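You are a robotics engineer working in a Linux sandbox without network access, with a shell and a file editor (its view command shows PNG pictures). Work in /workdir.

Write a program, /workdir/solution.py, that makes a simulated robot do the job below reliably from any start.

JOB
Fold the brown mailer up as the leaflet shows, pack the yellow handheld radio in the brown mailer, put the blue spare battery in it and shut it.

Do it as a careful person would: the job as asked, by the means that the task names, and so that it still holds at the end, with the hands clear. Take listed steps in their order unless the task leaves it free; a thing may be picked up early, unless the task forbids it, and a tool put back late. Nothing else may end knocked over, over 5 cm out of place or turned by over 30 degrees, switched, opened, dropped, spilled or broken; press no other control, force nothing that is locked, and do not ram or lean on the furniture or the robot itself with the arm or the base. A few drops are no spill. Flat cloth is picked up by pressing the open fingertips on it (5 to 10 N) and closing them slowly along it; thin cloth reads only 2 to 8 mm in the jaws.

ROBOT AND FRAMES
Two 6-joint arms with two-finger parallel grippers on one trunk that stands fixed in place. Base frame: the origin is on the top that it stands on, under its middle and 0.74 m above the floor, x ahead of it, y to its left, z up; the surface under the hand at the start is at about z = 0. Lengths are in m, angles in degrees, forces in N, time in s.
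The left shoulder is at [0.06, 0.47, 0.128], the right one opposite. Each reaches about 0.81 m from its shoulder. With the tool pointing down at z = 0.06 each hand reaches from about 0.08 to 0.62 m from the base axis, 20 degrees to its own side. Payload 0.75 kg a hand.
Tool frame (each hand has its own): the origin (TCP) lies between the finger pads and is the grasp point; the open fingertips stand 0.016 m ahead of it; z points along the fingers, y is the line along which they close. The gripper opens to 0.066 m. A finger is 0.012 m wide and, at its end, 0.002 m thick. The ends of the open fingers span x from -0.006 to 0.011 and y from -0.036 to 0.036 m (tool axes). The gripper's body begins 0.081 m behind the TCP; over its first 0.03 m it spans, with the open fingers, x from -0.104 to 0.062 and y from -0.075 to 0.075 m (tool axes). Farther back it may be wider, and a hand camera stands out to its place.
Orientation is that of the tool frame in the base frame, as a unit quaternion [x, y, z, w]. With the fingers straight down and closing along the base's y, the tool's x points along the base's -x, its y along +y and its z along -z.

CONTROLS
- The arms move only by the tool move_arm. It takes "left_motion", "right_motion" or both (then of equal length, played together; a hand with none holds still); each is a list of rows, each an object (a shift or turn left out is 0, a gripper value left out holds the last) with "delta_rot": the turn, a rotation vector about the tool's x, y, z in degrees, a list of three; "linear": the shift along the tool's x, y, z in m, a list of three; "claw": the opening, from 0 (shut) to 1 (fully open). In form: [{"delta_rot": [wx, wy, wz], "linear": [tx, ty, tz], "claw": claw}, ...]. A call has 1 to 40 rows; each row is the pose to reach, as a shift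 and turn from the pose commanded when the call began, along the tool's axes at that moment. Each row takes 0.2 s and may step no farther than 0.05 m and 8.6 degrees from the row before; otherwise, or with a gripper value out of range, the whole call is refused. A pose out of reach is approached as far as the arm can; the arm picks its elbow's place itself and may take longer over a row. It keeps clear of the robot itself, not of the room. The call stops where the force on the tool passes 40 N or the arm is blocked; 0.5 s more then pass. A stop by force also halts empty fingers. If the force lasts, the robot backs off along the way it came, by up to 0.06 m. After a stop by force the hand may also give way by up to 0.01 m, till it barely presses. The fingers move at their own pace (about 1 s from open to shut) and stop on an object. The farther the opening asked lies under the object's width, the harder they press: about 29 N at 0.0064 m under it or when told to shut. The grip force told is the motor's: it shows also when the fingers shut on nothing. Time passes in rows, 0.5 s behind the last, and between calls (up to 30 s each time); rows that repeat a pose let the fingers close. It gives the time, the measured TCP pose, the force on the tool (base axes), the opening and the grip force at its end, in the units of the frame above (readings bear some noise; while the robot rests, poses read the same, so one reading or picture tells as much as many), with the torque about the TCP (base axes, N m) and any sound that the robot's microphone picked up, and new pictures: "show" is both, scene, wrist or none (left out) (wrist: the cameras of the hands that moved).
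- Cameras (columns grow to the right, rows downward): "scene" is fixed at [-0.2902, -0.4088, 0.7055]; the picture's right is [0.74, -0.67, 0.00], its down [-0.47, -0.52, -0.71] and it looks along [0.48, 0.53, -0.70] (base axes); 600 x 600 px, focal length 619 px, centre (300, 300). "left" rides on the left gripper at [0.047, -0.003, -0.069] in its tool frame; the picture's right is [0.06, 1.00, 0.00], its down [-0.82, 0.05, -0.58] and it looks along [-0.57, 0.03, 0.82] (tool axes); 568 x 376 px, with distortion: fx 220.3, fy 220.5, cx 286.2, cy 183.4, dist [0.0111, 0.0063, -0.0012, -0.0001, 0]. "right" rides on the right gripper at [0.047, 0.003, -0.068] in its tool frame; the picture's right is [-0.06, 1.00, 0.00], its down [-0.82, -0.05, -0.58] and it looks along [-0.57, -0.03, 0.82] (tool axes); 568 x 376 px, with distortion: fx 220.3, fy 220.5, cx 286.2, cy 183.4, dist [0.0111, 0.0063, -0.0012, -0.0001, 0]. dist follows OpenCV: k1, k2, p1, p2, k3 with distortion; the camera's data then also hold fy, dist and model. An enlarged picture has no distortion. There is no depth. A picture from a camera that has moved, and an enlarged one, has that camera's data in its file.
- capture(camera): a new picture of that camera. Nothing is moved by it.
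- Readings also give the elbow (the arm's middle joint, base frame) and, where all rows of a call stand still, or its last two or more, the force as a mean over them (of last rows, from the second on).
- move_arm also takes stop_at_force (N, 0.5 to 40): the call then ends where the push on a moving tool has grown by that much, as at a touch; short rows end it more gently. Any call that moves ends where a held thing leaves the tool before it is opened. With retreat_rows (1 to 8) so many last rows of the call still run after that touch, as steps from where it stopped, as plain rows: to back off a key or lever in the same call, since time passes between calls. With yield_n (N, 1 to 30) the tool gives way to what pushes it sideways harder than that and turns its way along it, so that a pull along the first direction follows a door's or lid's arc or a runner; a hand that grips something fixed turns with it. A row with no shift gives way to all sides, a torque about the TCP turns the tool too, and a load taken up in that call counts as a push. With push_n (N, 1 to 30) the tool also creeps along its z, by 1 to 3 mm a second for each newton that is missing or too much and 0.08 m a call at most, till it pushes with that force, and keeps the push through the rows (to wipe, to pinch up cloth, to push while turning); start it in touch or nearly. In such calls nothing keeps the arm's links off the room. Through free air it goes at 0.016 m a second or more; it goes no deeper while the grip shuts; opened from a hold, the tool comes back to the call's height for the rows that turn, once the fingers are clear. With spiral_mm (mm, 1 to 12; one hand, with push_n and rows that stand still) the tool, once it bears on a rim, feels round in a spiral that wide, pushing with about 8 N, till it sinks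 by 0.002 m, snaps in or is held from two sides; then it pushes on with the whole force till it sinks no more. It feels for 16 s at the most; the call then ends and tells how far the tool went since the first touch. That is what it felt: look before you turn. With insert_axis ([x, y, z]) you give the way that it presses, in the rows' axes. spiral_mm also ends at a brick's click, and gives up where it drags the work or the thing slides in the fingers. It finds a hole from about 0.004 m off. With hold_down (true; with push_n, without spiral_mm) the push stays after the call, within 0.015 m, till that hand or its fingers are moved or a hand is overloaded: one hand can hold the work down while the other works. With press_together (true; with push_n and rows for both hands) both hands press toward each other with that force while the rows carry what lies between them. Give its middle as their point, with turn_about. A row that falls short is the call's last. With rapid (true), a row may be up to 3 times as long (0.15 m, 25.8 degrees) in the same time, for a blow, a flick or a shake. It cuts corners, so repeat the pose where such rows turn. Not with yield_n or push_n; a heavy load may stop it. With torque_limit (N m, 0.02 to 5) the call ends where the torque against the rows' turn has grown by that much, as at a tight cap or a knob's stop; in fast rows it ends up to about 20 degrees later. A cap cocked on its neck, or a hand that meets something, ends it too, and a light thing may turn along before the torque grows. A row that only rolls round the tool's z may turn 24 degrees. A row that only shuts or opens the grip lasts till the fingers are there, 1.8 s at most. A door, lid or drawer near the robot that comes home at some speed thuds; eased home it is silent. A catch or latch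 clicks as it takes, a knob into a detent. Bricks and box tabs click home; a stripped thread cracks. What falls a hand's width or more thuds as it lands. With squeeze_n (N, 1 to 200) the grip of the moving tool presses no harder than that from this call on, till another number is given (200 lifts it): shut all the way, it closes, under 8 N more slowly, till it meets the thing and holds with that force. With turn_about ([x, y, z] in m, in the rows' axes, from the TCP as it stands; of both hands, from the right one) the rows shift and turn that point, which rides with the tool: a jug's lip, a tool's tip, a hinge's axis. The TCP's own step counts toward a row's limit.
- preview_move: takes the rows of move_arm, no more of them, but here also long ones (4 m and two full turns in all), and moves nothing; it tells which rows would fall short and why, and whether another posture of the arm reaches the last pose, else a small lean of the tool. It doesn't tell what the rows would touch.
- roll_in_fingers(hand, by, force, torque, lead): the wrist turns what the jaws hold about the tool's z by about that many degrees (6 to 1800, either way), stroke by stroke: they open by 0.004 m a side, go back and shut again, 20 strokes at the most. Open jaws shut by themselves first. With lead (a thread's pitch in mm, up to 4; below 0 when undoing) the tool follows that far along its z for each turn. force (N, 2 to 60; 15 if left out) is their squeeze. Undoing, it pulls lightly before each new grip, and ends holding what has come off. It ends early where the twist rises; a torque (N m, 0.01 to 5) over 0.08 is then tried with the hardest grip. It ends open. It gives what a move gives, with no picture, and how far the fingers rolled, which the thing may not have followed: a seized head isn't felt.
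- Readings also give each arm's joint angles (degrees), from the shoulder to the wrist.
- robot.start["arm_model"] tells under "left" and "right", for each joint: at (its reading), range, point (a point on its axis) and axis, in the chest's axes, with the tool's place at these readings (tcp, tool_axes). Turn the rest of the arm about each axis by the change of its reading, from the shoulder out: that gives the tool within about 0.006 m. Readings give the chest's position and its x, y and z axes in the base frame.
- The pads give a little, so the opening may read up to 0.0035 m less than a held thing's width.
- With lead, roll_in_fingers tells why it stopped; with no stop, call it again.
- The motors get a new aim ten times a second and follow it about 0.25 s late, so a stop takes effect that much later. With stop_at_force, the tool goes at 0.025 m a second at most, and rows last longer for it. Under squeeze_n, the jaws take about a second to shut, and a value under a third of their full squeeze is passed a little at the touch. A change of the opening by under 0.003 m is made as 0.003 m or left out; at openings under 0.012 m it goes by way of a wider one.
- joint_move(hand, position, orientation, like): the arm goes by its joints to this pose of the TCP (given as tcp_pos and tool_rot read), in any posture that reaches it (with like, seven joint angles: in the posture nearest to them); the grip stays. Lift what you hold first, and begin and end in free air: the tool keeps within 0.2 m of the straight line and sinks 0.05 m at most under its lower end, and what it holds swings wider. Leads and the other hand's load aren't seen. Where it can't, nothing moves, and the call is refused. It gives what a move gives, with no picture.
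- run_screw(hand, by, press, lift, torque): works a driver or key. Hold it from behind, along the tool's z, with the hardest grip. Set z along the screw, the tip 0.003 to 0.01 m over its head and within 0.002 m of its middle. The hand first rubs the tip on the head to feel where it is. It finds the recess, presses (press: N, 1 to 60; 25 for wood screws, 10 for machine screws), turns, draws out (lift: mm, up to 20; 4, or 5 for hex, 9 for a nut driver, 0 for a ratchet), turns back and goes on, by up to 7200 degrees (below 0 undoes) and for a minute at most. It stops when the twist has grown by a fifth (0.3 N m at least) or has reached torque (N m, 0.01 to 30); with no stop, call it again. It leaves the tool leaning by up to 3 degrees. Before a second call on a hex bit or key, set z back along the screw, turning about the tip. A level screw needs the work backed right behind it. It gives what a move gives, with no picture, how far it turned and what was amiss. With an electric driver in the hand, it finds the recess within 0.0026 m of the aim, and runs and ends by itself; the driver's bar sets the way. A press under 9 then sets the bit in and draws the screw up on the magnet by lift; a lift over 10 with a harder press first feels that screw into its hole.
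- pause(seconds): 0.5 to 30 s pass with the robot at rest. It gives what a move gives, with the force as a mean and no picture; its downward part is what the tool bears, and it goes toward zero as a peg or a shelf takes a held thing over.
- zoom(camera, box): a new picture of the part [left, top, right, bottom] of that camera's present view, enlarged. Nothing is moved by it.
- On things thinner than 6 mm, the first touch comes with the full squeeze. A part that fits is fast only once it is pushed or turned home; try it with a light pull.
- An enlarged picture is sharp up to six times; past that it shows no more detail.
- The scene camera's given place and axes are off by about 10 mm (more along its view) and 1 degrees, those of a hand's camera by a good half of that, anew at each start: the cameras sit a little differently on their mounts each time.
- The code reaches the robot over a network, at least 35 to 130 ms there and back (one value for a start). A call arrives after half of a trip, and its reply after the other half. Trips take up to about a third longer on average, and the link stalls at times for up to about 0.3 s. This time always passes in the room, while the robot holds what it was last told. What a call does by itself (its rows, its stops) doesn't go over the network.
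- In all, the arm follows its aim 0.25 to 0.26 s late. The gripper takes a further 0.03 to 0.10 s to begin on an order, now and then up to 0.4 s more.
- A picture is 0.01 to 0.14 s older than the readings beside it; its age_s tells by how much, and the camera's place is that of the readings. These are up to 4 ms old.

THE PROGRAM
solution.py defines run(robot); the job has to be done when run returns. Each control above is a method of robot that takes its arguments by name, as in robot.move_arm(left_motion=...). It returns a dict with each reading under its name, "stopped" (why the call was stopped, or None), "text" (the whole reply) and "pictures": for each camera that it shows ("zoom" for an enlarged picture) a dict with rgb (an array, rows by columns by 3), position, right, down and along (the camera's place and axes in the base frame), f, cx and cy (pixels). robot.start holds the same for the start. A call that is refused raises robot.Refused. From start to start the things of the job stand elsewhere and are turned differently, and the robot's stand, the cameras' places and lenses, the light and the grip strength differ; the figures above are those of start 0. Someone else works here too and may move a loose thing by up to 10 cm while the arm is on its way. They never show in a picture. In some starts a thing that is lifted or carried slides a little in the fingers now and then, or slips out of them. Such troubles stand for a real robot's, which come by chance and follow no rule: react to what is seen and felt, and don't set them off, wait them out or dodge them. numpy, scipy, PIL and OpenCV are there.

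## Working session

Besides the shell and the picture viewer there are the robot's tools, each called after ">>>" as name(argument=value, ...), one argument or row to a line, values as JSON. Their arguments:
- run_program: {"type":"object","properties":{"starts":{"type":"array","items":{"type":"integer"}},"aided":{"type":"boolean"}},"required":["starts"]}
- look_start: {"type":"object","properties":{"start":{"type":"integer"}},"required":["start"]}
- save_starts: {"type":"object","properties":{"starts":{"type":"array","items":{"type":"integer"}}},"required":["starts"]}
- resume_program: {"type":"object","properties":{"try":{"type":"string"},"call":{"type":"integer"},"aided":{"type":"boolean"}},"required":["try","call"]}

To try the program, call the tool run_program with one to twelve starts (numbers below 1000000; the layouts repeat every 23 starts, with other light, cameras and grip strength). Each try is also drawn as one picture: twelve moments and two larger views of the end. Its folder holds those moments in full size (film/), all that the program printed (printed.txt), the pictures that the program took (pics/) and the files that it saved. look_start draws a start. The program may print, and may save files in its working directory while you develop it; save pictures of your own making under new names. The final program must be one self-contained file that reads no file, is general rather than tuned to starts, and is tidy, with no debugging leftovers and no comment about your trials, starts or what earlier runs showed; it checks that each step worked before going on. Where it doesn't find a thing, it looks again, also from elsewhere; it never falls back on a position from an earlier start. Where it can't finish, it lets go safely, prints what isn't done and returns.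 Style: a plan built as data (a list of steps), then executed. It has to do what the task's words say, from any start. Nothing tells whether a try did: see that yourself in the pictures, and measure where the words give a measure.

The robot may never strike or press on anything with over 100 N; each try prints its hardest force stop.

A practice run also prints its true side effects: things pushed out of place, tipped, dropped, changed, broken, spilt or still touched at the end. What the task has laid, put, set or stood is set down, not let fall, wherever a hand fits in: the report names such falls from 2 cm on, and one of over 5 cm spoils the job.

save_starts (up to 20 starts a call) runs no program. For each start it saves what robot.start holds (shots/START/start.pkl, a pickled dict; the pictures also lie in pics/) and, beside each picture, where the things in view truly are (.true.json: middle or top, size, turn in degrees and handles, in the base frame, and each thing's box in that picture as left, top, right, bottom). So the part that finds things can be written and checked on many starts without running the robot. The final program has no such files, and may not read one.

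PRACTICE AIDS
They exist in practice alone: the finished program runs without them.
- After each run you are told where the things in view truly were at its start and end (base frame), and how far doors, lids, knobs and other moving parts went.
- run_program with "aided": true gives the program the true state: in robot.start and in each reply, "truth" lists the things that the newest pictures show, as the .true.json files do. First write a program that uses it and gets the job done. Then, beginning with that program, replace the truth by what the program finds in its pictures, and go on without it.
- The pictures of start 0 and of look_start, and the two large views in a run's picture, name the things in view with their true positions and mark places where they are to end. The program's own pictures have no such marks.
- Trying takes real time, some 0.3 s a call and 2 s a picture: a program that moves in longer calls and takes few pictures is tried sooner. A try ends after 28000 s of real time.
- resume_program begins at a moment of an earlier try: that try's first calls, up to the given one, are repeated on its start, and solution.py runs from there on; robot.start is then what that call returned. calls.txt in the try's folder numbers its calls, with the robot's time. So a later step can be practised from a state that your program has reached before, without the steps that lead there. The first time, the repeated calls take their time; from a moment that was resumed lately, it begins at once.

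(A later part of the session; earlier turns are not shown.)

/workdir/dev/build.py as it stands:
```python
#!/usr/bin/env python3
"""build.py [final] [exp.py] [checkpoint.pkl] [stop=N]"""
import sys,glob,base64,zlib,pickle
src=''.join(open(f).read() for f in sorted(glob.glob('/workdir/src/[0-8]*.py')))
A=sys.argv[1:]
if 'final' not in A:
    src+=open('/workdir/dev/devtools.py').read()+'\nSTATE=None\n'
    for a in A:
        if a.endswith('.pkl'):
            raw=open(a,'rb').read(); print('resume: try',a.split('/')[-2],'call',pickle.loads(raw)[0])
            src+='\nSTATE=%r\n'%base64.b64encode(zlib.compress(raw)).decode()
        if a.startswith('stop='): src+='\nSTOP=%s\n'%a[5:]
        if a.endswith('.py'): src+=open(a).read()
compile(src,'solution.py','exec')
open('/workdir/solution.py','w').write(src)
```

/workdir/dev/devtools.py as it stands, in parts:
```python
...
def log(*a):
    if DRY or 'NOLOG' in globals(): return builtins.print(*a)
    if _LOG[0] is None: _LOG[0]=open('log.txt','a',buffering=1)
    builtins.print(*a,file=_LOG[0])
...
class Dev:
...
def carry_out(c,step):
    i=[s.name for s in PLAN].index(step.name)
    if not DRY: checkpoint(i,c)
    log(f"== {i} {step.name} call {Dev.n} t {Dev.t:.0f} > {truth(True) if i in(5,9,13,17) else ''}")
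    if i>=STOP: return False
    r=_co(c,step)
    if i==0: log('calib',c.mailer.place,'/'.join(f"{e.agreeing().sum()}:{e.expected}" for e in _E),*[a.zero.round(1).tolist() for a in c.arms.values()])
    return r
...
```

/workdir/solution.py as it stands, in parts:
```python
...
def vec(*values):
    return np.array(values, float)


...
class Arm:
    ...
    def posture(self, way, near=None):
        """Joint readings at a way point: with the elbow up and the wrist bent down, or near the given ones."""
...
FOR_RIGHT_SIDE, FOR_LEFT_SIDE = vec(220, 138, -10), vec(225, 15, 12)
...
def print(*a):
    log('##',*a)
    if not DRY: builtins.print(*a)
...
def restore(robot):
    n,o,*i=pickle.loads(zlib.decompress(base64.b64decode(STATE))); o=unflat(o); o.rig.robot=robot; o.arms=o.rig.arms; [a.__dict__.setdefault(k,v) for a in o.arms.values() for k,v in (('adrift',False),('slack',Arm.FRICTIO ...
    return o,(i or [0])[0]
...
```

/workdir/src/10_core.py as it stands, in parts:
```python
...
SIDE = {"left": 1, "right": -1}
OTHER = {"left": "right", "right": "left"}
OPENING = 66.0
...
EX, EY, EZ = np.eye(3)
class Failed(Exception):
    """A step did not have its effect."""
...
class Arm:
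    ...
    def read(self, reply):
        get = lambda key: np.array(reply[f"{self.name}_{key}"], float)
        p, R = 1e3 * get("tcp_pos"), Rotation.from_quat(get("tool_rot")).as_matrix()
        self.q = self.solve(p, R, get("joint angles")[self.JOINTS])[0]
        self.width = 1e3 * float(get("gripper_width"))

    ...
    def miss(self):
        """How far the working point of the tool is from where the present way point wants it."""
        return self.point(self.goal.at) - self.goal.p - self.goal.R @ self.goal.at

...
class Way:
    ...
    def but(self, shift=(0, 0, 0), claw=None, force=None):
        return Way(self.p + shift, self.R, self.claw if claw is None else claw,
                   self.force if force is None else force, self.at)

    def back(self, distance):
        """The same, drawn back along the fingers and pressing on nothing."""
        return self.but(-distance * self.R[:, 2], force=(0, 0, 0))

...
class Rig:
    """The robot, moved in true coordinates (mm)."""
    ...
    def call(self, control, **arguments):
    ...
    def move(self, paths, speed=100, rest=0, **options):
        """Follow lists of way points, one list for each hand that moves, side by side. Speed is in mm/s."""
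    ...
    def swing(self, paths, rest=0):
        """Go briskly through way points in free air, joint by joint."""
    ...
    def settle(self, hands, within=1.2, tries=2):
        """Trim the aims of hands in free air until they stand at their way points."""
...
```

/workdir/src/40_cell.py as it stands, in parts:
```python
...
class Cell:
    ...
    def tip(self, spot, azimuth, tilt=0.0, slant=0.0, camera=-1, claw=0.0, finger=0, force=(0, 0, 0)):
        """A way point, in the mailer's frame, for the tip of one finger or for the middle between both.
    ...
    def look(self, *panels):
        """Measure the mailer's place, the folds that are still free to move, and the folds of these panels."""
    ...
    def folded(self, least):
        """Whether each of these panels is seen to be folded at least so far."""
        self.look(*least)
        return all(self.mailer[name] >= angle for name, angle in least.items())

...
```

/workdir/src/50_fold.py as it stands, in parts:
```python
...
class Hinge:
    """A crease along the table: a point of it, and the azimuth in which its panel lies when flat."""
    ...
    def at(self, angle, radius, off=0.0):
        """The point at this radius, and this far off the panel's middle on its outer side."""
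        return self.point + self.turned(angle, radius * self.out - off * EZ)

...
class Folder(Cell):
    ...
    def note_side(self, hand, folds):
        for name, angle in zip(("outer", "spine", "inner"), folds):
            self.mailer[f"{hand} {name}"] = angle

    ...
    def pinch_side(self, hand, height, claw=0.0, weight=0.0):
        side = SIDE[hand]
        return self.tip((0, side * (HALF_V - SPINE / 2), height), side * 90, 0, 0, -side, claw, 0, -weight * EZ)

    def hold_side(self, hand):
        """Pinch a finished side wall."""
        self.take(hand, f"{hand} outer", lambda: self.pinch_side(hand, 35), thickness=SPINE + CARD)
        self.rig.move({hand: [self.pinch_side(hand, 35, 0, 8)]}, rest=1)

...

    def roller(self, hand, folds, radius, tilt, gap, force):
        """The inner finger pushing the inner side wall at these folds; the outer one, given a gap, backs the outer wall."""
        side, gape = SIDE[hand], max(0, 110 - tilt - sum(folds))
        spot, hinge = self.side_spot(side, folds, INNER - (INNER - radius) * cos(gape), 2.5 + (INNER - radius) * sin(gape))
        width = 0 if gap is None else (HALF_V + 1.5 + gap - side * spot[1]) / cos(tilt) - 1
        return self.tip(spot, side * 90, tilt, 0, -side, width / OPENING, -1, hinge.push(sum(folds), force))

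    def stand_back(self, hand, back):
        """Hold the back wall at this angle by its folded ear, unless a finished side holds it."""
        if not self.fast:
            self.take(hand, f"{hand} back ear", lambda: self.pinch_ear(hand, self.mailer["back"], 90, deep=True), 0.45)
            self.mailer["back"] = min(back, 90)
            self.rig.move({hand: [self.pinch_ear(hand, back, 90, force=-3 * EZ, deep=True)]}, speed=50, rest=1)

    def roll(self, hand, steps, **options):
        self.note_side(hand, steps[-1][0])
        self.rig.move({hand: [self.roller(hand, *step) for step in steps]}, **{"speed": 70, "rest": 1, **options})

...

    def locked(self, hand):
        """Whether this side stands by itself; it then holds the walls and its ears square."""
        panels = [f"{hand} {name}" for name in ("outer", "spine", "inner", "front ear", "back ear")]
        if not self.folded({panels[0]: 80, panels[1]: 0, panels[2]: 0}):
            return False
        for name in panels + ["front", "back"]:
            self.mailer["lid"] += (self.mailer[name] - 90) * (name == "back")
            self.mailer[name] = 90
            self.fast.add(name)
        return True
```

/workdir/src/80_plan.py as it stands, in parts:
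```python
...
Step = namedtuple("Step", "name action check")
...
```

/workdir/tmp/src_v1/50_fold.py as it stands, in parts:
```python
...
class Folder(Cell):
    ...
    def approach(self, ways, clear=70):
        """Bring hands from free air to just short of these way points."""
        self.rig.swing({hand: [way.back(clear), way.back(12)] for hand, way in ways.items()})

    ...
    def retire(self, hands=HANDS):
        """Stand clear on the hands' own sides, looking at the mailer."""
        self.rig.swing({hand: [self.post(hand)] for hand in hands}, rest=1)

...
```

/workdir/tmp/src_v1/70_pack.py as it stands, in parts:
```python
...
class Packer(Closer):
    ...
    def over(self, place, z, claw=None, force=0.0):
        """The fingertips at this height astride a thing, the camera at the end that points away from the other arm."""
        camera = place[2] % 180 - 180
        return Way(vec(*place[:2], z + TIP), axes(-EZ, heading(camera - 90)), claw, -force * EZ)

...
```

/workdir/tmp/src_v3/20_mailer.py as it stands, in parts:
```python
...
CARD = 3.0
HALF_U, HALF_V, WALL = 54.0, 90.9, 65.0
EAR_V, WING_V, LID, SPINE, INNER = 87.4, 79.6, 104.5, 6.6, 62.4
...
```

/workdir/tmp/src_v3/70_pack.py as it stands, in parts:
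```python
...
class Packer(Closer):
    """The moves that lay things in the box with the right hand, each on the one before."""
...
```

```bash
cd /workdir && python3 - <<'E'
def sub(f,a,b,n=1):
    s=open(f).read(); assert s.count(a)>=1,(f,a); open(f,'w').write(s.replace(a,b,n))
f='src/50_fold.py'
s=open(f).read(); a=s.index('    def roll(self, hand, steps'); b=s.index('    def locked(self, hand):')
s=s[:a]+'''    def straddle(self, hand, outer, radius, tilt, claw, weight=0.0):
        """The outer finger's tip behind the outer side wall, the inner finger slanting over the spine."""
        side = SIDE[hand]
        spot = Hinge(0, side * HALF_V, side * 90).at(outer, radius, 3)
        return self.tip(spot, side * 90, tilt, 0, -side, claw, 1, -weight * EZ)

    def roll(self, hand, *steps):
        self.note_side(hand, steps[-1][0])
        self.rig.move({hand: [self.roller(hand, *step) for step in steps]}, speed=70, rest=1)

    def stand_side(self, hand):
        """Stand the outer wall up outside the ears, square the back wall, and start the inner wall on its way over."""
        rig, mailer, other = self.rig, self.mailer, OTHER[hand]
        if self.fast:
            self.hold_side(other)
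        self.stand_back(other, 80)
        if mailer[f"{hand} spine"] + mailer[f"{hand} inner"] > 70:
            path = [self.straddle(hand, outer, 48, 55, 1) for outer in np.linspace(mailer[f"{hand} outer"] - 12, 90, 4)]
            self.approach({hand: path[0]})
            mailer[f"{hand} outer"] = 90
            rig.move({hand: path}, speed=70)
            self.stand_back(other, 91)
            self.look()
            return
        steps = (((30, 2, 10), 36, 22, None, 1.5), ((45, 4, 13), 34, 25, None, 1.5), ((62, 7, 18), 27, 28, None, 1.5),
                 ((78, 10, 23), 19, 30, None, 2), ((91, 12, 28), 13, 30, None, 2))
        first, out = self.roller(hand, *steps[0]).back(0), mailer.R @ (SIDE[hand] * EY)
        rig.move({hand: [first.but(35 * out + 30 * EZ), first.but(22 * out)]}, speed=150)
        self.roll(hand, *steps)
        self.stand_back(other, 91)
        self.look()
        self.roll(hand, ((91, 25, 34), 13, 30, 9, 8), ((91, 45, 36), 15, 32, 6, 8), ((91, 62, 37), 19, 36, 4, 7))

    def roll_side(self, hand):
        """Crease the spine well, roll the inner wall over the ears, and stroke it down so that its tabs find their slots."""
        rig, arm = self.rig, self.arms[hand]
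        self.stand_side(hand)
        self.note_side(hand, (90, 90, 45))
        rig.move({hand: [self.straddle(hand, 90, 25, 45, 0.55, 10)]}, speed=50, rest=1)
        rig.move({hand: [self.straddle(hand, 90, 23 + np.clip(arm.miss()[2], -8, 0), 45, 0.55, 21)]}, speed=50, rest=10)
        self.roll(hand, ((91, 92, 44), 28, 25, 3, 5), ((90, 88, 52), 44, 14, 3, 4), ((90, 90, 61), 57, 6, 2, 2),
                  ((90, 90, 70), 59, 0, 2, 2))
        rig.move({hand: [self.pinch_side(hand, 18)]}, speed=30, rest=5)
        if arm.width > SPINE + CARD + 3:
            raise Failed(f"the {hand} inner wall is not down")
        self.note_side(hand, (90, 85, 95))
        rig.move({hand: [self.pinch_side(hand, z, 0, weight) for z, weight in ((18, 0), (18, 0), (14, 8), (6, 14))]},
                 speed=30, rest=1, squeeze_n=7)
        rig.move({hand: [self.pinch_side(hand, z, claw) for z, claw in ((6, 0), (6, 0.5), (95, 0.5))]}, speed=150, squeeze_n=200)
        self.retire(OTHER[hand], hand)

    def lock_side(self, hand):
        """Press on top of the doubled wall so that its two tabs go fully home."""
        side, rig = SIDE[hand], self.rig
        top = lambda z, weight=0: self.tip((0, side * (HALF_V - 5), z), 180, 0, 0, -side, 0.8, 0, -weight * EZ)
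        rig.swing({hand: [top(110), top(78)]})
        rig.settle([hand])
        rig.move({hand: [top(69), top(69, 22)]}, speed=40, rest=4)
        rig.move({hand: [top(69), top(95)]}, speed=150)
        self.retire(hand)

    def rolled(self, hand):
        return self.folded({f"{hand} outer": 80, f"{hand} spine": 0, f"{hand} inner": 0})

'''+s[b:]
s=s.replace('''        panels = [f"{hand} {name}" for name in ("outer", "spine", "inner", "front ear", "back ear")]
        if not self.folded({panels[0]: 80, panels[1]: 0, panels[2]: 0}):
            return False
        for name in panels + ["front", "back"]:
''','''        if not self.rolled(hand):
            return False
        for name in [f"{hand} {name}" for name in ("outer", "spine", "inner", "front ear", "back ear")] + ["front", "back"]:
''')
open(f,'w').write(s)
f='src/80_plan.py'
for h in('right','left'):
  sub(f,f'''    Step("roll the {h} side over and lock it", ("lock_side", "{h}"), ("locked", "{h}")),
''',f'''    Step("roll the {h} side over", ("roll_side", "{h}"), ("rolled", "{h}")),
    Step("lock the {h} side", ("lock_side", "{h}"), ("locked", "{h}")),
''')
sub('dev/devtools.py','if i in(5,9,13,17)','if i in(5,9,15,19)')
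E
cat > dev/e43.py <<'E'

_ss=Packer.stand_side
def ss(self,hand):
    if 'DRY' in globals() and DRY: self.note_side(hand,(50,40,65))
    _ss(self,hand)
Packer.stand_side=ss
E
python3 dev/build.py runs/052_start3/ck_10.pkl stop=15 && python3 dev/dry.py -v | grep '==\|roll\|stand_side' | cut -c1-220;  python3 dev/build.py dev/e43.py runs/052_start3/ck_10.pkl stop=15 && python3 dev/dry.py -v | grep 'stand_side' | cut -c1-220
```

```text
resume: try 052_start3 call 200
== 10 roll the right side over call 200 t 0 > 
##   8s stand_back stand_side 3 {} l[ 54   4 123  -6  52  43]
##   11s stand_side roll_side 9 {} r[ 72   4 121   6  33 -98]
##   14s roll stand_side 14 {} r[ 73  21  92   5  37 -95]
##   15s stand_back stand_side 3 {} l[ 60   0 131 -19  41  58]
##   17s roll stand_side 6 {} r[ 73  21 100   9  23 -99]
##   18s roll_side 3 {r.finger/Rinner: 0, r.finger/Rtop: 2, r.wristangle: 7, r.jstep: 23} r[  73   22  109   37    6 -128]
##   21s roll_side 11 {r.finger/Rinner: 0, r.finger/Rtop: 1, r.wristangle: 7} r[  73   22  109   39    6 -130]
##   24s roll roll_side 9 {r.finger/Rinner: 2, r.finger/Rbe: -1, r.finger/Router: 2, r.finger/Rtop: 2, r.wristangle: 7, r.jstep: 28} r[ 74  46  57   1  77 -92]
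##   26s roll_side 8 {r.finger/Router: 0, r.finger/Rinner: -1, r.finger/Rbe: 0, r.finger/Rtop: -1, r.finger/Rfe: 0} r[ 74  43  61   1  76 -92]
##   28s roll_side 7 {r.finger/Rfe: 0, r.finger/Router: 2, r.finger/Rbe: 1, r.finger/Rinner: -1, r.finger/Rtop: -1, r.cam/lid: 5, r.cam/Rwing: 5} r[ 74  44  62   1  74 -92]
##   30s roll_side 8 {r.cam/lid: 5, r.cam/Rwing: 5, r.finger/Rfe: 0, r.finger/Router: 0, r.finger/Rbe: 0, r.finger/Rinner: -1, r.finger/Rtop: 0} r[ 74  41  51   1  89 -92]
##   35s retire roll_side 9 {} l[ 43 -28 125   5  74 -50] r[ 68  13  82   6  74 -21]
== 11 lock the right side call 200 t 35 > 
== 12 lift the left side call 200 t 41 > 
== 13 roll the left side over call 200 t 65 > 
##   66s hold_side stand_side 2 {r.finger/Rfe: 0, r.finger/Rinner: 2, r.finger/Rbe: 0, r.finger/Rtop: 0} r[  65   23   94    1   64 -125]
##   68s stand_side roll_side 9 {r.finger/Rfe: 0, r.finger/Rinner: 2, r.finger/Rbe: 0, r.finger/Rtop: 0} l[  59  -21  147    9   33 -120]
##   71s roll stand_side 14 {r.finger/Rfe: 0, r.finger/Rinner: 2, r.finger/Rbe: 0, r.finger/Rtop: 0} l[  67   -3  125    9   29 -112]
##   73s roll stand_side 6 {r.finger/Rfe: 0, r.finger/Rinner: 2, r.finger/Rbe: 0, r.finger/Rtop: 0, l.wristangle: 15} l[  66   -1  132   27   15 -130]
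## Trouble with the step 'roll the left side over': the left hand cannot reach [206. 105.  51.].
== 14 lock the left side call 202 t 86 > 
== 15 fold the left wing in call 202 t 92 > 
resume: try 052_start3 call 200
##   8s stand_back stand_side 3 {} l[ 54   4 123  -6  52  43]
##   27s stand_back stand_side 2 {} l[ 54   4 123  -6  52  43]
##   45s stand_back stand_side 2 {} l[ 54   4 123  -6  52  43]
##   63s stand_back stand_side 2 {} l[ 54   4 123  -6  52  43]
```

```bash
cd /workdir && python3 dev/build.py runs/052_start3/ck_10.pkl stop=15 >/dev/null && cat > tmp/q.py <<'E'
exec(open('/workdir/solution.py').read())
c,_=restore(None); m=c.mailer
for hand,place in (('right',FOR_RIGHT_SIDE),('left',FOR_LEFT_SIDE),('left',vec(225,15,-5)),('left',vec(225,-5,12))):
    m.place[:]=place; side=SIDE[hand]; a=c.arms[hand]
    for slant in (-30,0,30):
        o=[]
        for outer,r,tilt,claw in ((90,25,35,.55),(90,25,42,.55),(90,48,50,1),(40,48,50,1)):
            w=c.tip(Hinge(0,side*HALF_V,side*90).at(outer,r,3),side*90,tilt,side*slant,-side,claw,1)
            try: o.append(str(a.posture(w).round().astype(int)))
            except Failed: o.append('x')
        print(hand,place,slant,*o)
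E
python3 tmp/q.py; cat runs/056_start3/printed.txt | tail -3
```

```text
right [220. 138. -10.] -30 [  60   33   89   56   51 -151] [  59   31   94   66   48 -164] [  58   28   96   74   47 -173] x
right [220. 138. -10.] 0 [  73   24   99   11   22 -103] [  72   22  106   26   11 -118] [  72   19  108   60    7 -151] x
right [220. 138. -10.] 30 [ 87  29  96 -58  41 -29] [ 87  28 101 -71  37 -13] [ 87  24 103 -81  36  -2] [ 88  21 113 -90  36  10]
left [225.  15.  12.] -30 [  49   15  121   57   51 -173] x x x
left [225.  15.  12.] 0 [  66    3  132   31   13 -135] x x x
left [225.  15.  12.] 30 [ 88   8 131 -80  35  -9] [ 88   8 135 -96  35  10] [  88    3  137 -102   37   18] [  90    2  145 -109   39   28]
left [225.  15.  -5.] -30 x x x x
left [225.  15.  -5.] 0 [  56    7  126   47   28 -172] x x x
left [225.  15.  -5.] 30 [  76    5  136 -104   17   -7] [  74    4  141 -137   19   28] [  73    0  142 -149   20   42] [  70   -1  149   16  -25 -125]
left [225.  -5.  12.] -30 [  51   17  118   57   50 -170] x x x
left [225.  -5.  12.] 0 [  68    6  128   25   13 -128] x x x
left [225.  -5.  12.] 30 [ 88  11 127 -78  36 -11] [ 88  11 131 -93  35   7] [  89    6  133 -101   37   16] [  90    5  141 -108   39   26]
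Trouble with the step 'roll the right side over and lock it': it is not seen to have worked.
LEFT 11
```

```bash
cd /workdir && python3 - <<'E'
def sub(f,a,b,n=1):
    s=open(f).read(); assert s.count(a)>=1,(f,a); open(f,'w').write(s.replace(a,b,n))
f='src/50_fold.py'
sub(f,"return self.tip(spot, side * 90, tilt, 0, -side, claw, 1, -weight * EZ)","return self.tip(spot, side * 90, tilt, side * 22, -side, claw, 1, -weight * EZ)")
sub(f,"((91, 45, 36), 15, 32, 6, 8), ((91, 62, 37), 19, 36, 4, 7))","((91, 45, 36), 15, 30, 6, 8), ((91, 62, 37), 17, 30, 4, 7))")
sub(f,"self.straddle(hand, outer, 48, 55, 1)","self.straddle(hand, outer, 48, 52, 1)")
E
python3 dev/build.py runs/052_start3/ck_10.pkl stop=15 && python3 dev/dry.py -v | grep '==\|roll\|stand_side' | sed 's/[lr].finger[^,}]*,\? \?//g' | cut -c1-220;  python3 dev/build.py dev/e43.py runs/052_start3/ck_10.pkl stop=15 && python3 dev/dry.py -v | grep 'stand_side\|Trou' | sed 's/[lr].finger[^,}]*,\? \?//g'| cut -c1-220
```

```text
resume: try 052_start3 call 200
== 10 roll the right side over call 200 t 0 > 
##   8s stand_back stand_side 3 {} l[ 54   4 123  -6  52  43]
##   11s stand_side roll_side 9 {} r[ 72   4 121   6  33 -98]
##   14s roll stand_side 14 {} r[ 73  21  92   5  37 -95]
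##   15s stand_back stand_side 3 {} l[ 60   0 131 -19  41  58]
##   17s roll stand_side 6 {} r[ 73  23  94   5  33 -96]
##   19s roll_side 6 {r.jstep: 22} r[ 84  25 106 -76  27  -8]
##   22s roll_side 11 {} r[ 84  25 106 -77  27  -7]
##   25s roll roll_side 11 {r.jstep: 23} r[ 74  46  57   1  77 -92]
##   27s roll_side 8 {} r[ 74  43  61   1  76 -92]
##   29s roll_side 7 {r.cam/lid: 5, r.cam/Rwing: 5} r[ 74  44  62   1  74 -92]
##   31s roll_side 8 {r.cam/lid: 5, r.cam/Rwing: 5, } r[ 74  41  51   1  89 -92]
##   36s retire roll_side 9 {} l[ 43 -28 125   5  74 -50] r[ 68  13  82   6  74 -21]
== 11 lock the right side call 200 t 36 > 
== 12 lift the left side call 200 t 42 > 
== 13 roll the left side over call 200 t 66 > 
##   67s hold_side stand_side 2 {} r[  65   23   94    1   64 -125]
##   69s stand_side roll_side 9 {} l[  59  -21  147    9   33 -120]
##   72s roll stand_side 14 {} l[  67   -3  125    9   29 -112]
##   74s roll stand_side 6 {} l[  67    0  127   11   24 -115]
##   76s roll_side 6 {l.wristangle: 11, l.jstep: 48} l[  83    4  139 -111   25   22]
##   79s roll_side 11 {} l[  83    5  140 -112   25   23]
##   82s roll roll_side 11 {l.wristangle: 12, l.jstep: 45} l[ 70  20 104  -4  57 -99]
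##   84s roll_side 8 {} l[ 70  18 105  -4  57 -99]
##   86s roll_side 7 {l.cam/Lwing: 5, l.cam/lid: 5} l[ 70  19 106  -4  55 -99]
##   88s roll_side 8 {l.cam/Lwing: 5, l.cam/lid: 5, } l[ 70  11  99  -4  70 -99]
##   92s retire roll_side 8 {} r[ 60  -4 104   7  70 -29] l[ 57 -12 112   3  70 -36]
== 14 lock the left side call 200 t 92 > 
== 15 fold the left wing in call 200 t 99 > 
resume: try 052_start3 call 200
##   8s stand_back stand_side 3 {} l[ 54   4 123  -6  52  43]
##   11s approach stand_side 10 {r.post: 13} r[ 86  17 119 -98  28  18]
##   13s stand_side ss 7 {} r[ 85  21 107 -86  27   4]
##   14s stand_back stand_side 3 {} l[ 60   0 131 -19  41  58]
##   63s hold_side stand_side 2 {} r[  65   23   94    1   64 -125]
##   66s approach stand_side 11 {} l[  85   -5  150 -123   30   37]
##   68s stand_side ss 7 {} l[  83    0  140 -117   26   28]
```

```bash
cd /workdir && python3 - <<'E'
def sub(f,a,b,n=1):
    s=open(f).read(); assert s.count(a)>=1,(f,a); open(f,'w').write(s.replace(a,b,n))
f='src/50_fold.py'
sub(f,"def roller(self, hand, folds, radius, tilt, gap, force):","def roller(self, hand, folds, radius, tilt, gap, force, slant=0):")
sub(f,"return self.tip(spot, side * 90, tilt, 0, -side, width / OPENING, -1,","return self.tip(spot, side * 90, tilt, side * slant, -side, width / OPENING, -1,")
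sub(f,"((91, 62, 37), 17, 30, 4, 7))","((91, 62, 37), 17, 28, 4, 7, 22))")
sub(f,"((91, 92, 44), 28, 25, 3, 5), ((90, 88, 52), 44, 14, 3, 4)","((91, 92, 44), 28, 25, 3, 5, 20), ((90, 88, 52), 44, 14, 3, 4, 8)")
sub(f,"self.tip(spot, side * 90, tilt, side * 22,","self.tip(spot, side * 90, tilt, side * 24,")
E
python3 dev/build.py runs/052_start3/ck_10.pkl stop=15 && python3 dev/dry.py | grep '==\|roll\|stand_side' | sed 's/[lr].finger[^,}]*,\? \?//g' | grep -v '{}' | cut -c1-220
cat > dev/e42.py <<'E'

_mv=Rig.move
def mv(self,paths,*a,**k):
    _mv(self,paths,*a,**k)
    if k.get('rest')==10: log('   ',{k[-10:]:round(t['now'],1) for k,t in Dev.T.items() if k.startswith('right') and 'now' in t})
Rig.move=mv
ATTEMPTS=2
E
python3 dev/build.py dev/e42.py runs/052_start3/ck_10.pkl stop=12
```

```text
resume: try 052_start3 call 200
== 10 roll the right side over call 200 t 0 > 
##   19s roll_side 4 {r.jstep: 20}
##   25s roll roll_side 10 {r.jstep: 23}
##   29s roll_side 7 {r.cam/lid: 5, r.cam/Rwing: 5}
##   31s roll_side 8 {r.cam/lid: 5, r.cam/Rwing: 5, }
== 11 lock the right side call 200 t 36 > 
== 12 lift the left side call 200 t 42 > 
== 13 roll the left side over call 200 t 66 > 
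##   75s roll stand_side 9 {l.jstep: 20}
##   76s roll_side 4 {l.jstep: 24}
##   82s roll roll_side 10 {l.jstep: 26}
##   86s roll_side 7 {l.cam/Lwing: 5, l.cam/lid: 5}
##   88s roll_side 8 {l.cam/Lwing: 5, l.cam/lid: 5, }
== 14 lock the left side call 200 t 92 > 
== 15 fold the left wing in call 200 t 99 > 
resume: try 052_start3 call 200
```

>>> resume_program(
  try="052_start3",
  call=200,
  aided=true,
)

```text
start 3: the program ran to its end; ended at 422 s after 64 calls; force stops 0; side effects: none; picture: runs/057_start3/film.png
truly, at the start (base frame, m): brown mailer middle [0.157, 0.154, 0.002], turned -70.0 degrees; yellow handheld radio middle [0.177, -0.247, 0.021], turned -83.0 degrees; brown mailer inside top [0.161, 0.156, 0.003], turned -70.0 degrees; blue spare battery middle [0.076, -0.25, 0.019], turned -90.0 degrees; mailer leaflet middle [0.549, 0.151, 0.133], turned -81.0 degrees; brown mailer right lid wing middle [0.354, 0.116, 0.002], turned to 0.0 degrees (shut 90.0, open 0.0); brown mailer tuck flap middle [0.395, 0.241, 0.002], turned to -0.0 degrees (shut 90.0, open 0.0); brown mailer lid middle [0.319, 0.213, 0.002], turned to -0.0 degrees (shut 90.0, open 0.0); brown mailer right inner wall middle [0.224, -0.029, 0.002], turned to 0.0 degrees (shut 90.0, open 0.0); brown mailer right wall top middle [0.212, 0.005, 0.002], turned to 0.0 degrees (shut 90.0, open 0.0); brown mailer right back ear middle [0.275, 0.079, 0.002], turned to 0.0 degrees (shut 90.0, open 0.0); brown mailer back wall middle [0.239, 0.184, 0.002], turned to -0.0 degrees (shut 90.0, open 0.0); brown mailer right outer wall middle [0.2, 0.038, 0.002], turned to -0.0 degrees (shut 90.0, open 0.0); brown mailer left lid wing middle [0.283, 0.31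, 0.002], turned to 0.0 degrees (shut 90.0, open 0.0); brown mailer right front ear middle [0.115, 0.021, 0.002], turned to -0.0 degrees (shut 90.0, open 0.0); black job board middle [0.121, -0.247, 0.012], turned -86.0 degrees
truly, at the end (base frame, m): brown mailer middle [0.225, 0.134, 0.002], turned -92.0 degrees; yellow handheld radio middle [0.177, -0.247, 0.021], turned -83.0 degrees; brown mailer inside top [0.229, 0.134, 0.003], turned -92.0 degrees; blue spare battery middle [0.076, -0.25, 0.019], turned -90.0 degrees; brown mailer right inner wall middle [0.222, 0.033, 0.07], turned to 65.6 degrees (shut 90.0, open 0.0); brown mailer right wall top middle [0.221, 0.003, 0.056], turned to 42.2 degrees (shut 90.0, open 0.0); brown mailer right outer wall middle [0.222, 0.023, 0.027], turned to 51.0 degrees (shut 90.0, open 0.0); brown mailer left front ear middle [0.193, 0.224, 0.036], turned to 85.5 degrees (shut 90.0, open 0.0); brown mailer right back ear middle [0.263, 0.044, 0.038], turned to 86.6 degrees (shut 90.0, open 0.0); brown mailer right front ear middle [0.188, 0.047, 0.036], turned to 88.7 degrees (shut 90.0, open 0.0); brown mailer right lid wing middle [0.343, 0.027, 0.084], turned to 0.3 degrees (shut 90.0, open 0.0); brown mailer left back ear middle [0.268, 0.222, 0.038], turned to 84.9 degrees (shut 90.0, open 0.0); brown mailer left lid wing middle [0.349, 0.234, 0.084], turned to 0.2 degrees (shut 90.0, open 0.0); brown mailer left wall top middle [0.23, 0.293, 0.002], turned to 0.2 degrees (shut 90.0, open 0.0); brown mailer left inner wall middle [0.231, 0.328, 0.003], turned to 0.1 degrees (shut 90.0, open 0.0); brown mailer left outer wall middle [0.229, 0.257, 0.002], turned to 0.7 degrees (shut 90.0, open 0.0)
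truly, parts that move: brown mailer right lid wing turns from 90 (shut) to 0 (open) degrees: 0 at the start, 0 to 0.3 on the way, 0.3 at the end; brown mailer tuck flap turns from 90 (shut) to 0 (open) degrees: -0 at the start, -0 to -0 on the way, -0 at the end; brown mailer lid turns from 90 (shut) to 0 (open) degrees: -0 at the start, -50.1 to -0 on the way, -50.1 at the end; brown mailer right inner wall turns from 90 (shut) to 0 (open) degrees: 0 at the start, 0 to 111.9 on the way, 65.6 at the end; brown mailer right wall top turns from 90 (shut) to 0 (open) degrees: 0 at the start, 0 to 80.1 on the way, 42.2 at the end; brown mailer right back ear turns from 90 (shut) to 0 (open) degrees: 0 at the start, 0 to 95 on the way, 86.6 at the end; brown mailer back wall turns from 90 (shut) to 0 (open) degrees: -0 at the start, -0 to 92.5 on the way, 73.2 at the end; brown mailer right outer wall turns from 90 (shut) to 0 (open) degrees: -0 at the start, -0 to 91 on the way, 51 at the end
Trouble with the step 'roll the right side over': it is not seen to have worked.
Trouble with the step 'roll the right side over': it is not seen to have worked.
LEFT 13
```

```bash
cd /workdir && tail -n +8 runs/057_start3/log.txt | cut -c1-200
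```

```text
209 mv<roll r[-1,-81,85]e[-1,1,1]F[0,-7,2]w0 > mai[217,142,2,-10,0] Rbe=95 Rinner=24 Router=91 Rtop=7
210 mv<stand_back l[25,90,24]e[1,2,-1]F[3,-1,2]w2 > back=92 Rbe=92
212 LOOK stand_side<roll_side [218. 138. -11.]->[216. 141. -10.] front=78 back=92 lid=-47 39:115/277:473 > 
213 mv<roll r[-1,-68,70]e[-1,-1,1]F[0,-6,9]w32 > mai[217,144,2,-11,0] Rbe=90 Rinner=39 Rtop=66
214 mv<roll_side r[0,-94,24]e[0,0,-3]F[1,5,6]w36 > Rfe=89 Rinner=76 Router=88 Rtop=71
   !! 215 ["right hand out of reach, approached as far as the arm can: row 1 (row 1: the arm would meet the robot's body; short by 0.009 m and 1.0 degrees)"]
215 mv<roll_side r[0,-94,20]e[0,0,-1]F[2,6,17]w38 > mai[216,142,2,-11,0] Rinner=73 Rtop=75
    {'inner wall': 73.0, 't wall top': 74.7, 'outer wall': 87.9, 't back ear': 89.4, ' front ear': 89.0, 't lid wing': 0.3}
   !! 216 ['stopped in row 3 (right hand): the held thing left the tool; the commanded pose is now the measured one']
218 mv<roll r[0,-63,12]e[0,-1,0]F[-1,-6,1]w31 > Rinner=81 Rtop=80
219 mv<roll_side r[-1,-87,15]e[-1,0,-3]F[0,8,-3]w8 > Rinner=112 Router=90 Rtop=68
220 mv<roll_side r[-1,-88,12]e[-1,0,6]F[-1,0,23]w8 > 
221 mv<roll_side r[0,-86,94]e[0,2,-1]F[0,1,-2]w32 > mai[219,136,2,-7,0] Lbe=87 Rbe=87 Rinner=63 Router=51 Rtop=42
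222 mv<release l[10,82,105]e[2,-2,-3]F[0,1,-4]w23 > back=73
224 retire<roll_side~ l[-26,146,168]e[1,-2,-2]F[2,-2,1]w66 r[31,-164,169]e[1,0,-1]F[1,5,1]w65 > 
227 LOOK rolled [216. 141. -10.]->[217. 134.  -7.] front=80 back=73 lid=-50 Router=51 Rtop=46 Rinner=87 263:428/240:384/331:490 > 
## Trouble with the step 'roll the right side over': it is not seen to have worked.
230 mv<withdraw l[-23,167,234]e[-2,-2,-3]F[0,0,-3]w66 > 
231 mv<withdraw r[22,-172,237]e[1,0,0]F[-1,0,-2]w65 > 
232 withdraw<recover~ l[-23,172,224]e[0,-1,0]F[-2,2,-4]w66 > 
233 withdraw<recover~ r[15,-208,222]e[1,2,-2]F[0,0,1]w65 > 
234 recover~ l[-19,96,235]e[-1,0,0]F[3,-1,2]w66 r[10,-121,235]e[1,0,0]F[-2,-5,-3]w65 > 
237 LOOK recover [217. 134.  -7.]->[218. 134.  -7.] front=80 back=73 lid=-49 262:418/233:447/366:499 > 
238 retire<recover~ l[-18,148,169]e[1,-1,-1]F[3,-2,1]w66 r[18,-148,168]e[0,1,-2]F[-1,3,2]w65 > 
241 LOOK rolled [218. 134.  -7.]->[217. 134.  -7.] front=80 back=73 lid=-49 Router=51 Rtop=44 Rinner=75 249:413/236:379/340:485 > 
242 take<stand_back~ l[40,89,132]e[-2,1,-1]F[-3,4,-2]w30 > 
245 LOOK take<stand_back [217. 134.  -7.]->[218. 134.  -7.] front=80 back=73 lid=-50 Lbe=80 109:238/242:378/370:497 > 
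246 mv<take l[38,89,82]e[1,1,-1]F[0,0,2]w30 > 
247 mv<take l[30,87,31]e[-2,0,-2]F[1,0,4]w2 > Lbe=90
248 mv<stand_back l[28,89,28]e[0,1,-2]F[3,-3,0]w2 > back=80 mai[221,138,2,-7,0]
249 approach<stand_side~ r[-7,-141,37]e[-3,-2,1]F[0,-3,1]w65 > 
250 mv<stand_side r[-1,-94,47]e[-1,0,-2]F[-1,-6,0]w66 > Router=85
251 mv<stand_back l[24,91,23]e[0,3,-2]F[3,-3,0]w2 > back=91 mai[220,141,2,-7,0] Rbe=89 Router=83
253 LOOK stand_side<roll_side [218. 134.  -7.]->[219. 138.  -7.] front=82 back=90 lid=-51 62:238/262:470 > 
254 mv<roll_side r[-1,-94,22]e[-1,-1,-4]F[-1,-3,9]w36 > mai[219,139,2,-7,0] front=84 Rinner=89 Router=87 Rtop=58
255 mv<roll_side r[-2,-93,18]e[-2,1,-2]F[-1,1,22]w38 > Rinner=79 Rtop=69
    {'inner wall': 78.7, 't wall top': 69.4, 'outer wall': 87.5, 't back ear': 89.4, ' front ear': 89.0, 't lid wing': 0.3}
256 mv<roll r[2,-63,10]e[2,-1,-2]F[-2,-7,0]w32 > mai[222,137,2,-5,0] Lbe=88 Rinner=98 Router=89 Rtop=63
257 mv<roll_side r[0,-88,14]e[0,-1,-4]F[1,8,-4]w8 > mai[222,138,4,-5,1] Rinner=112 Rtop=68
258 mv<roll_side r[0,-88,5]e[0,-1,-1]F[-1,-6,18]w9 > mai[222,138,2,-5,0]
259 mv<roll_side r[0,-88,95]e[0,-1,0]F[1,0,-1]w33 > mai[225,134,2,-2,0] Lbe=85 Rbe=87 Rinner=66 Router=51 Rtop=42
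260 mv<release l[5,84,106]e[1,0,-2]F[1,1,-3]w23 > back=73 front=82
261 retire<roll_side~ l[-18,150,169]e[0,1,-1]F[2,-3,1]w66 r[16,-158,169]e[-2,0,-1]F[2,5,0]w66 > 
264 LOOK rolled [219. 138.  -7.]->[223. 131.  -2.] front=81 back=72 lid=-49 Router=51 Rtop=49 Rinner=86 268:431/221:387/329:490 > 
## Trouble with the step 'roll the right side over': it is not seen to have worked.
== end call 264 t 421.9 back=73 bat[76,-250,19,-90,0] mai[225,134,2,-2,0] front=82 Lbe=85 Lfe=86 Louter=1 lid=-50 Rbe=87 Rfe=89 Rinner=66 Router=51 Rtop=42 rad[177,-247,21,-83,0]
## LEFT 13
```

```bash
cd /workdir && cat > dev/e44.py <<'E'

def roll_side(self, hand):
    rig, arm, mailer, other = self.rig, self.arms[hand], self.mailer, OTHER[hand]
    self.stand_back(other, 80)
    steps = (((30, 2, 10), 36, 22, None, 1.5), ((45, 4, 13), 34, 25, None, 1.5), ((62, 7, 18), 27, 28, None, 1.5),
             ((78, 10, 23), 19, 30, None, 2), ((91, 12, 28), 13, 30, None, 2))
    first, out = self.roller(hand, *steps[0]).back(0), mailer.R @ (SIDE[hand] * EY)
    rig.move({hand: [first.but(35 * out + 30 * EZ), first.but(22 * out)]}, speed=150)
    self.roll(hand, *steps)
    self.stand_back(other, 91)
    self.look()
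    for st in (((91, 25, 34), 11, 30, 9, 8), ((91, 45, 34), 9, 30, 6, 9), ((91, 65, 32), 8, 28, 4, 10), ((91, 85, 28), 7, 24, 3, 11),((91, 95, 26), 7, 20, 3, 14)):
        self.roll(hand,st)
    rig.call('pause',seconds=2)
    for st in (((91, 92, 44), 28, 20, 3, 5), ((90, 88, 52), 44, 14, 3, 4), ((90, 90, 61), 57, 6, 2, 2),((90, 90, 70), 59, 0, 2, 2)): self.roll(hand,st)
    rig.move({hand: [self.pinch_side(hand, 18)]}, speed=30, rest=5)
    self.note_side(hand, (90, 85, 95))
    rig.move({hand: [self.pinch_side(hand, z, 0, weight) for z, weight in ((18, 0), (18, 0), (14, 8), (6, 14))]},
             speed=30, rest=1, squeeze_n=7)
    rig.move({hand: [self.pinch_side(hand, z, claw) for z, claw in ((6, 0), (6, 0.5), (95, 0.5))]}, speed=150, squeeze_n=200)
    raise SystemExit
Packer.roll_side=roll_side
E
python3 dev/build.py dev/e44.py runs/052_start3/ck_10.pkl stop=12
```

```text
resume: try 052_start3 call 200
```

>>> resume_program(
  try="052_start3",
  call=200,
  aided=true,
)

```text
start 3: the program ran to its end; ended at 371 s after 25 calls; force stops 0; side effects: parcel left back ear is still touched; picture: runs/058_start3/film.png
truly, at the start (base frame, m): brown mailer middle [0.157, 0.154, 0.002], turned -70.0 degrees; yellow handheld radio middle [0.177, -0.247, 0.021], turned -83.0 degrees; brown mailer inside top [0.161, 0.156, 0.003], turned -70.0 degrees; blue spare battery middle [0.076, -0.25, 0.019], turned -90.0 degrees; mailer leaflet middle [0.549, 0.151, 0.133], turned -81.0 degrees; brown mailer right lid wing middle [0.354, 0.116, 0.002], turned to 0.0 degrees (shut 90.0, open 0.0); brown mailer tuck flap middle [0.395, 0.241, 0.002], turned to -0.0 degrees (shut 90.0, open 0.0); brown mailer lid middle [0.319, 0.213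, 0.002], turned to -0.0 degrees (shut 90.0, open 0.0); brown mailer right inner wall middle [0.224, -0.029, 0.002], turned to 0.0 degrees (shut 90.0, open 0.0); brown mailer right wall top middle [0.212, 0.005, 0.002], turned to 0.0 degrees (shut 90.0, open 0.0); brown mailer right back ear middle [0.275, 0.079, 0.002], turned to 0.0 degrees (shut 90.0, open 0.0); brown mailer back wall middle [0.239, 0.184, 0.002], turned to -0.0 degrees (shut 90.0, open 0.0); brown mailer right outer wall middle [0.2, 0.038, 0.002], turned to -0.0 degrees (shut 90.0, open 0.0); brown mailer left lid wing middle [0.283, 0.31, 0.002], turned to 0.0 degrees (shut 90.0, open 0.0); brown mailer right front ear middle [0.115, 0.021, 0.002], turned to -0.0 degrees (shut 90.0, open 0.0); black job board middle [0.121, -0.247, 0.012], turned -86.0 degrees
truly, at the end (base frame, m): brown mailer middle [0.208, 0.148, 0.002], turned -105.0 degrees; yellow handheld radio middle [0.177, -0.247, 0.021], turned -83.0 degrees; brown mailer inside top [0.212, 0.147, 0.003], turned -105.0 degrees; blue spare battery middle [0.076, -0.25, 0.019], turned -90.0 degrees; brown mailer left back ear middle [0.259, 0.222, 0.032], turned to 95.1 degrees (shut 90.0, open 0.0); brown mailer right wall top middle [0.185, 0.063, 0.067], turned to 79.9 degrees (shut 90.0, open 0.0); brown mailer left front ear middle [0.201, 0.242, 0.033], turned to 85.5 degrees (shut 90.0, open 0.0); brown mailer left outer wall middle [0.241, 0.267, 0.002], turned to 0.4 degrees (shut 90.0, open 0.0); brown mailer right inner wall middle [0.186, 0.067, 0.036], turned to 99.3 degrees (shut 90.0, open 0.0); brown mailer right outer wall middle [0.184, 0.06, 0.034], turned to 89.7 degrees (shut 90.0, open 0.0); brown mailer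 right back ear middle [0.213, 0.056, 0.032], turned to 89.5 degrees (shut 90.0, open 0.0); brown mailer left wall top middle [0.25, 0.302, 0.002], turned to -0.1 degrees (shut 90.0, open 0.0); brown mailer right front ear middle [0.155, 0.072, 0.033], turned to 89.5 degrees (shut 90.0, open 0.0); brown mailer right lid wing middle [0.269, 0.024, 0.101], turned to 0.3 degrees (shut 90.0, open 0.0); brown mailer back wall middle [0.259, 0.134, 0.034], turned to 91.1 degrees (shut 90.0, open 0.0); brown mailer left lid wing middle [0.324, 0.223, 0.101], turned to 0.3 degrees (shut 90.0, open 0.0)
truly, parts that move: brown mailer right lid wing turns from 90 (shut) to 0 (open) degrees: 0 at the start, 0 to 0.3 on the way, 0.3 at the end; brown mailer tuck flap turns from 90 (shut) to 0 (open) degrees: -0 at the start, -0 to -0 on the way, -0 at the end; brown mailer lid turns from 90 (shut) to 0 (open) degrees: -0 at the start, -50 to -0 on the way, -50 at the end; brown mailer right inner wall turns from 90 (shut) to 0 (open) degrees: 0 at the start, 0 to 110.4 on the way, 99.3 at the end; brown mailer right wall top turns from 90 (shut) to 0 (open) degrees: 0 at the start, 0 to 91.7 on the way, 79.9 at the end; brown mailer right back ear turns from 90 (shut) to 0 (open) degrees: 0 at the start, 0 to 91.5 on the way, 89.5 at the end; brown mailer back wall turns from 90 (shut) to 0 (open) degrees: -0 at the start, -0 to 92.6 on the way, 91.1 at the end; brown mailer right outer wall turns from 90 (shut) to 0 (open) degrees: -0 at the start, -0 to 90.6 on the way, 89.7 at the end
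```

```bash
cd /workdir && tail -n +8 runs/058_start3/log.txt | cut -c1-200
```

```text
209 roll<roll_side r[0,-80,85]e[0,2,1]F[0,-6,2]w0 > mai[212,147,2,-14,0] Lbe=94 Rbe=92 Rinner=22 Router=91 Rtop=5
210 stand_back<roll_side l[24,90,23]e[1,2,-2]F[4,-2,2]w2 > back=93 Rbe=90
212 LOOK roll_side [218. 138. -11.]->[211. 146. -14.] front=79 back=92 lid=-45 52:141/262:461 > 
213 roll<roll_side r[8,-78,80]e[8,1,0]F[3,-2,8]w25 > mai[211,150,2,-16,0] Lbe=96 Rinner=34 Rtop=27
214 roll<roll_side r[8,-75,73]e[8,1,-2]F[1,-1,7]w26 > Router=89 Rtop=59
215 roll<roll_side r[8,-75,68]e[8,0,-2]F[3,-3,9]w23 > back=91 Rtop=79
216 roll<roll_side r[8,-74,68]e[8,1,1]F[3,-3,12]w21 > Rinner=36
217 roll<roll_side r[8,-76,67]e[8,0,2]F[3,-1,15]w21 > Rfe=94 Rinner=42
219 roll<roll_side r[1,-66,41]e[1,-3,-6]F[2,-5,2]w34 > mai[207,145,2,-15,0] Lbe=94 Rfe=89 Rinner=57 Rtop=90
220 roll<roll_side r[0,-57,30]e[0,-3,-5]F[0,-6,1]w41 > front=84
221 roll<roll_side r[0,-55,17]e[0,0,-1]F[1,-7,1]w39 > Rinner=61
222 roll<roll_side r[-1,-61,12]e[-1,0,0]F[0,-8,0]w32 > mai[208,148,2,-16,0] Rinner=69
223 roll_side r[-1,-87,15]e[-1,0,-3]F[1,9,-2]w8 > Rinner=110 Rtop=70
   !! 224 ['heard: click, click']
224 roll_side r[-1,-88,5]e[-1,0,-1]F[0,3,15]w9 > front=88 Rinner=100 Rtop=80
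225 roll_side r[-1,-86,98]e[-1,1,3]F[0,0,-2]w33 > 
```

```bash
cd /workdir && cat > dev/e45.py <<'E'

def roll_side(self, hand):
    rig, arm, mailer, other, side = self.rig, self.arms[hand], self.mailer, OTHER[hand], SIDE[hand]
    self.stand_back(other, 80)
    steps = (((30, 2, 10), 36, 22, None, 1.5), ((45, 4, 13), 34, 25, None, 1.5), ((62, 7, 18), 27, 28, None, 1.5),
             ((78, 10, 23), 19, 30, None, 2), ((91, 12, 28), 13, 30, None, 2))
    first, out = self.roller(hand, *steps[0]).back(0), mailer.R @ (SIDE[hand] * EY)
    rig.move({hand: [first.but(35 * out + 30 * EZ), first.but(22 * out)]}, speed=150)
    self.roll(hand, *steps)
    self.stand_back(other, 91)
    self.look()
    for st in (((91, 25, 34), 15, 30, 9, 7), ((91, 45, 40), 20, 28, 6, 6), ((91, 58, 55), 24, 20, 4, 5), ((91, 65, 75), 22, 8, 3, 5),((90, 68, 90), 20, 0, 2, 5)):
        self.roll(hand,st)
    def wring(a,weight): return self.tip((0, side*(87.7+.17*a), 50-.08*a), side*90, -a, 0, -side, 0, 0, -weight*EZ)
    rig.move({hand: [wring(0,0)]}, speed=30, rest=5)
    rig.move({hand: [wring(0,6)]}, speed=30, rest=1)
    self.note_side(hand, (90, 85, 95))
    for a in (6,12,18,24):
        rig.move({hand: [wring(a,6)]}, speed=30, rest=1)
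    rig.move({hand: [wring(24,0).but(claw=.5),wring(0,0).but(claw=.5),wring(0,0).but(claw=.5).back(50)]}, speed=80, rest=1)
    raise SystemExit
Packer.roll_side=roll_side
E
python3 dev/build.py dev/e45.py runs/052_start3/ck_10.pkl stop=12; python3 dev/dry.py -v | sed 's/[lr].finger[^,}]*,\? \?//g' | tail -9
```

```text
resume: try 052_start3 call 200
##   37s retire recover 8 {} l[ 43 -28 125   5  74 -50] r[ 68  13  82   6  74 -21]
== 11 lock the right side call 204 t 37 > 
##   39s lock_side 4 {} r[74 41 53  1 86 -2]
##   41s lock_side 9 {} r[74 42 54  1 85 -2]
##   42s lock_side 2 {} r[74 41 50  1 89 -2]
##   44s retire lock_side 4 {} r[ 68  13  82   6  74 -21]
== 12 lift the left side call 204 t 44 > 
## LEFT 11
## time 44
```

>>> resume_program(
  try="052_start3",
  call=200,
  aided=true,
)

```text
start 3: the program ran to its end; ended at 362 s after 24 calls; force stops 0; side effects: parcel left back ear is still touched; parcel right side is still touched; parcel right inner is still touched; picture: runs/059_start3/film.png
truly, at the start (base frame, m): brown mailer middle [0.157, 0.154, 0.002], turned -70.0 degrees; yellow handheld radio middle [0.177, -0.247, 0.021], turned -83.0 degrees; brown mailer inside top [0.161, 0.156, 0.003], turned -70.0 degrees; blue spare battery middle [0.076, -0.25, 0.019], turned -90.0 degrees; mailer leaflet middle [0.549, 0.151, 0.133], turned -81.0 degrees; brown mailer right lid wing middle [0.354, 0.116, 0.002], turned to 0.0 degrees (shut 90.0, open 0.0); brown mailer tuck flap middle [0.395, 0.241, 0.002], turned to -0.0 degrees (shut 90.0, open 0.0); brown mailer lid middle [0.319, 0.213, 0.002], turned to -0.0 degrees (shut 90.0, open 0.0); brown mailer right inner wall middle [0.224, -0.029, 0.002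], turned to 0.0 degrees (shut 90.0, open 0.0); brown mailer right wall top middle [0.212, 0.005, 0.002], turned to 0.0 degrees (shut 90.0, open 0.0); brown mailer right back ear middle [0.275, 0.079, 0.002], turned to 0.0 degrees (shut 90.0, open 0.0); brown mailer back wall middle [0.239, 0.184, 0.002], turned to -0.0 degrees (shut 90.0, open 0.0); brown mailer right outer wall middle [0.2, 0.038, 0.002], turned to -0.0 degrees (shut 90.0, open 0.0); brown mailer left lid wing middle [0.283, 0.31, 0.002], turned to 0.0 degrees (shut 90.0, open 0.0); brown mailer right front ear middle [0.115, 0.021, 0.002], turned to -0.0 degrees (shut 90.0, open 0.0); black job board middle [0.121, -0.247, 0.012], turned -86.0 degrees
truly, at the end (base frame, m): brown mailer middle [0.203, 0.151, 0.002], turned -109.0 degrees; yellow handheld radio middle [0.177, -0.247, 0.021], turned -83.0 degrees; brown mailer inside top [0.207, 0.15, 0.003], turned -109.0 degrees; blue spare battery middle [0.076, -0.25, 0.019], turned -90.0 degrees; brown mailer left back ear middle [0.258, 0.221, 0.032], turned to 98.1 degrees (shut 90.0, open 0.0); brown mailer right wall top middle [0.175, 0.069, 0.067], turned to 76.8 degrees (shut 90.0, open 0.0); brown mailer right inner wall middle [0.178, 0.078, 0.037], turned to 91.7 degrees (shut 90.0, open 0.0); brown mailer right outer wall middle [0.173, 0.066, 0.034], turned to 90.4 degrees (shut 90.0, open 0.0); brown mailer right back ear middle [0.202, 0.059, 0.032], turned to 90.7 degrees (shut 90.0, open 0.0); brown mailer left front ear middle [0.199, 0.247, 0.035], turned to 85.6 degrees (shut 90.0, open 0.0); brown mailer left outer wall middle [0.243, 0.268, 0.002], turned to 0.3 degrees (shut 90.0, open 0.0); brown mailer right front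 ear middle [0.142, 0.08, 0.035], turned to 91.6 degrees (shut 90.0, open 0.0); brown mailer right lid wing middle [0.256, 0.023, 0.101], turned to 0.3 degrees (shut 90.0, open 0.0); brown mailer left wall top middle [0.255, 0.302, 0.002], turned to -0.0 degrees (shut 90.0, open 0.0); brown mailer back wall middle [0.253, 0.134, 0.034], turned to 91.1 degrees (shut 90.0, open 0.0); brown mailer left lid wing middle [0.324, 0.219, 0.101], turned to 0.3 degrees (shut 90.0, open 0.0)
truly, parts that move: brown mailer right lid wing turns from 90 (shut) to 0 (open) degrees: 0 at the start, 0 to 0.3 on the way, 0.3 at the end; brown mailer tuck flap turns from 90 (shut) to 0 (open) degrees: -0 at the start, -0 to -0 on the way, -0 at the end; brown mailer lid turns from 90 (shut) to 0 (open) degrees: -0 at the start, -50 to -0 on the way, -50 at the end; brown mailer right inner wall turns from 90 (shut) to 0 (open) degrees: 0 at the start, 0 to 91.7 on the way, 91.7 at the end; brown mailer right wall top turns from 90 (shut) to 0 (open) degrees: 0 at the start, 0 to 88.3 on the way, 76.8 at the end; brown mailer right back ear turns from 90 (shut) to 0 (open) degrees: 0 at the start, 0 to 92 on the way, 90.7 at the end; brown mailer back wall turns from 90 (shut) to 0 (open) degrees: -0 at the start, -0 to 91.3 on the way, 91.1 at the end; brown mailer right outer wall turns from 90 (shut) to 0 (open) degrees: -0 at the start, -0 to 90.5 on the way, 90.4 at the end
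Trouble with the step 'roll the right side over': the right hand cannot reach [186.  65.  64.].
Trouble with the step 'roll the right side over': joint_move was refused: it found no way there; nothing moved.
Trouble with the step 'roll the right side over': joint_move was refused: it found no way there; nothing moved.
Trouble with the step 'roll the right side over': joint_move was refused: it found no way there; nothing moved.
LEFT 13
```

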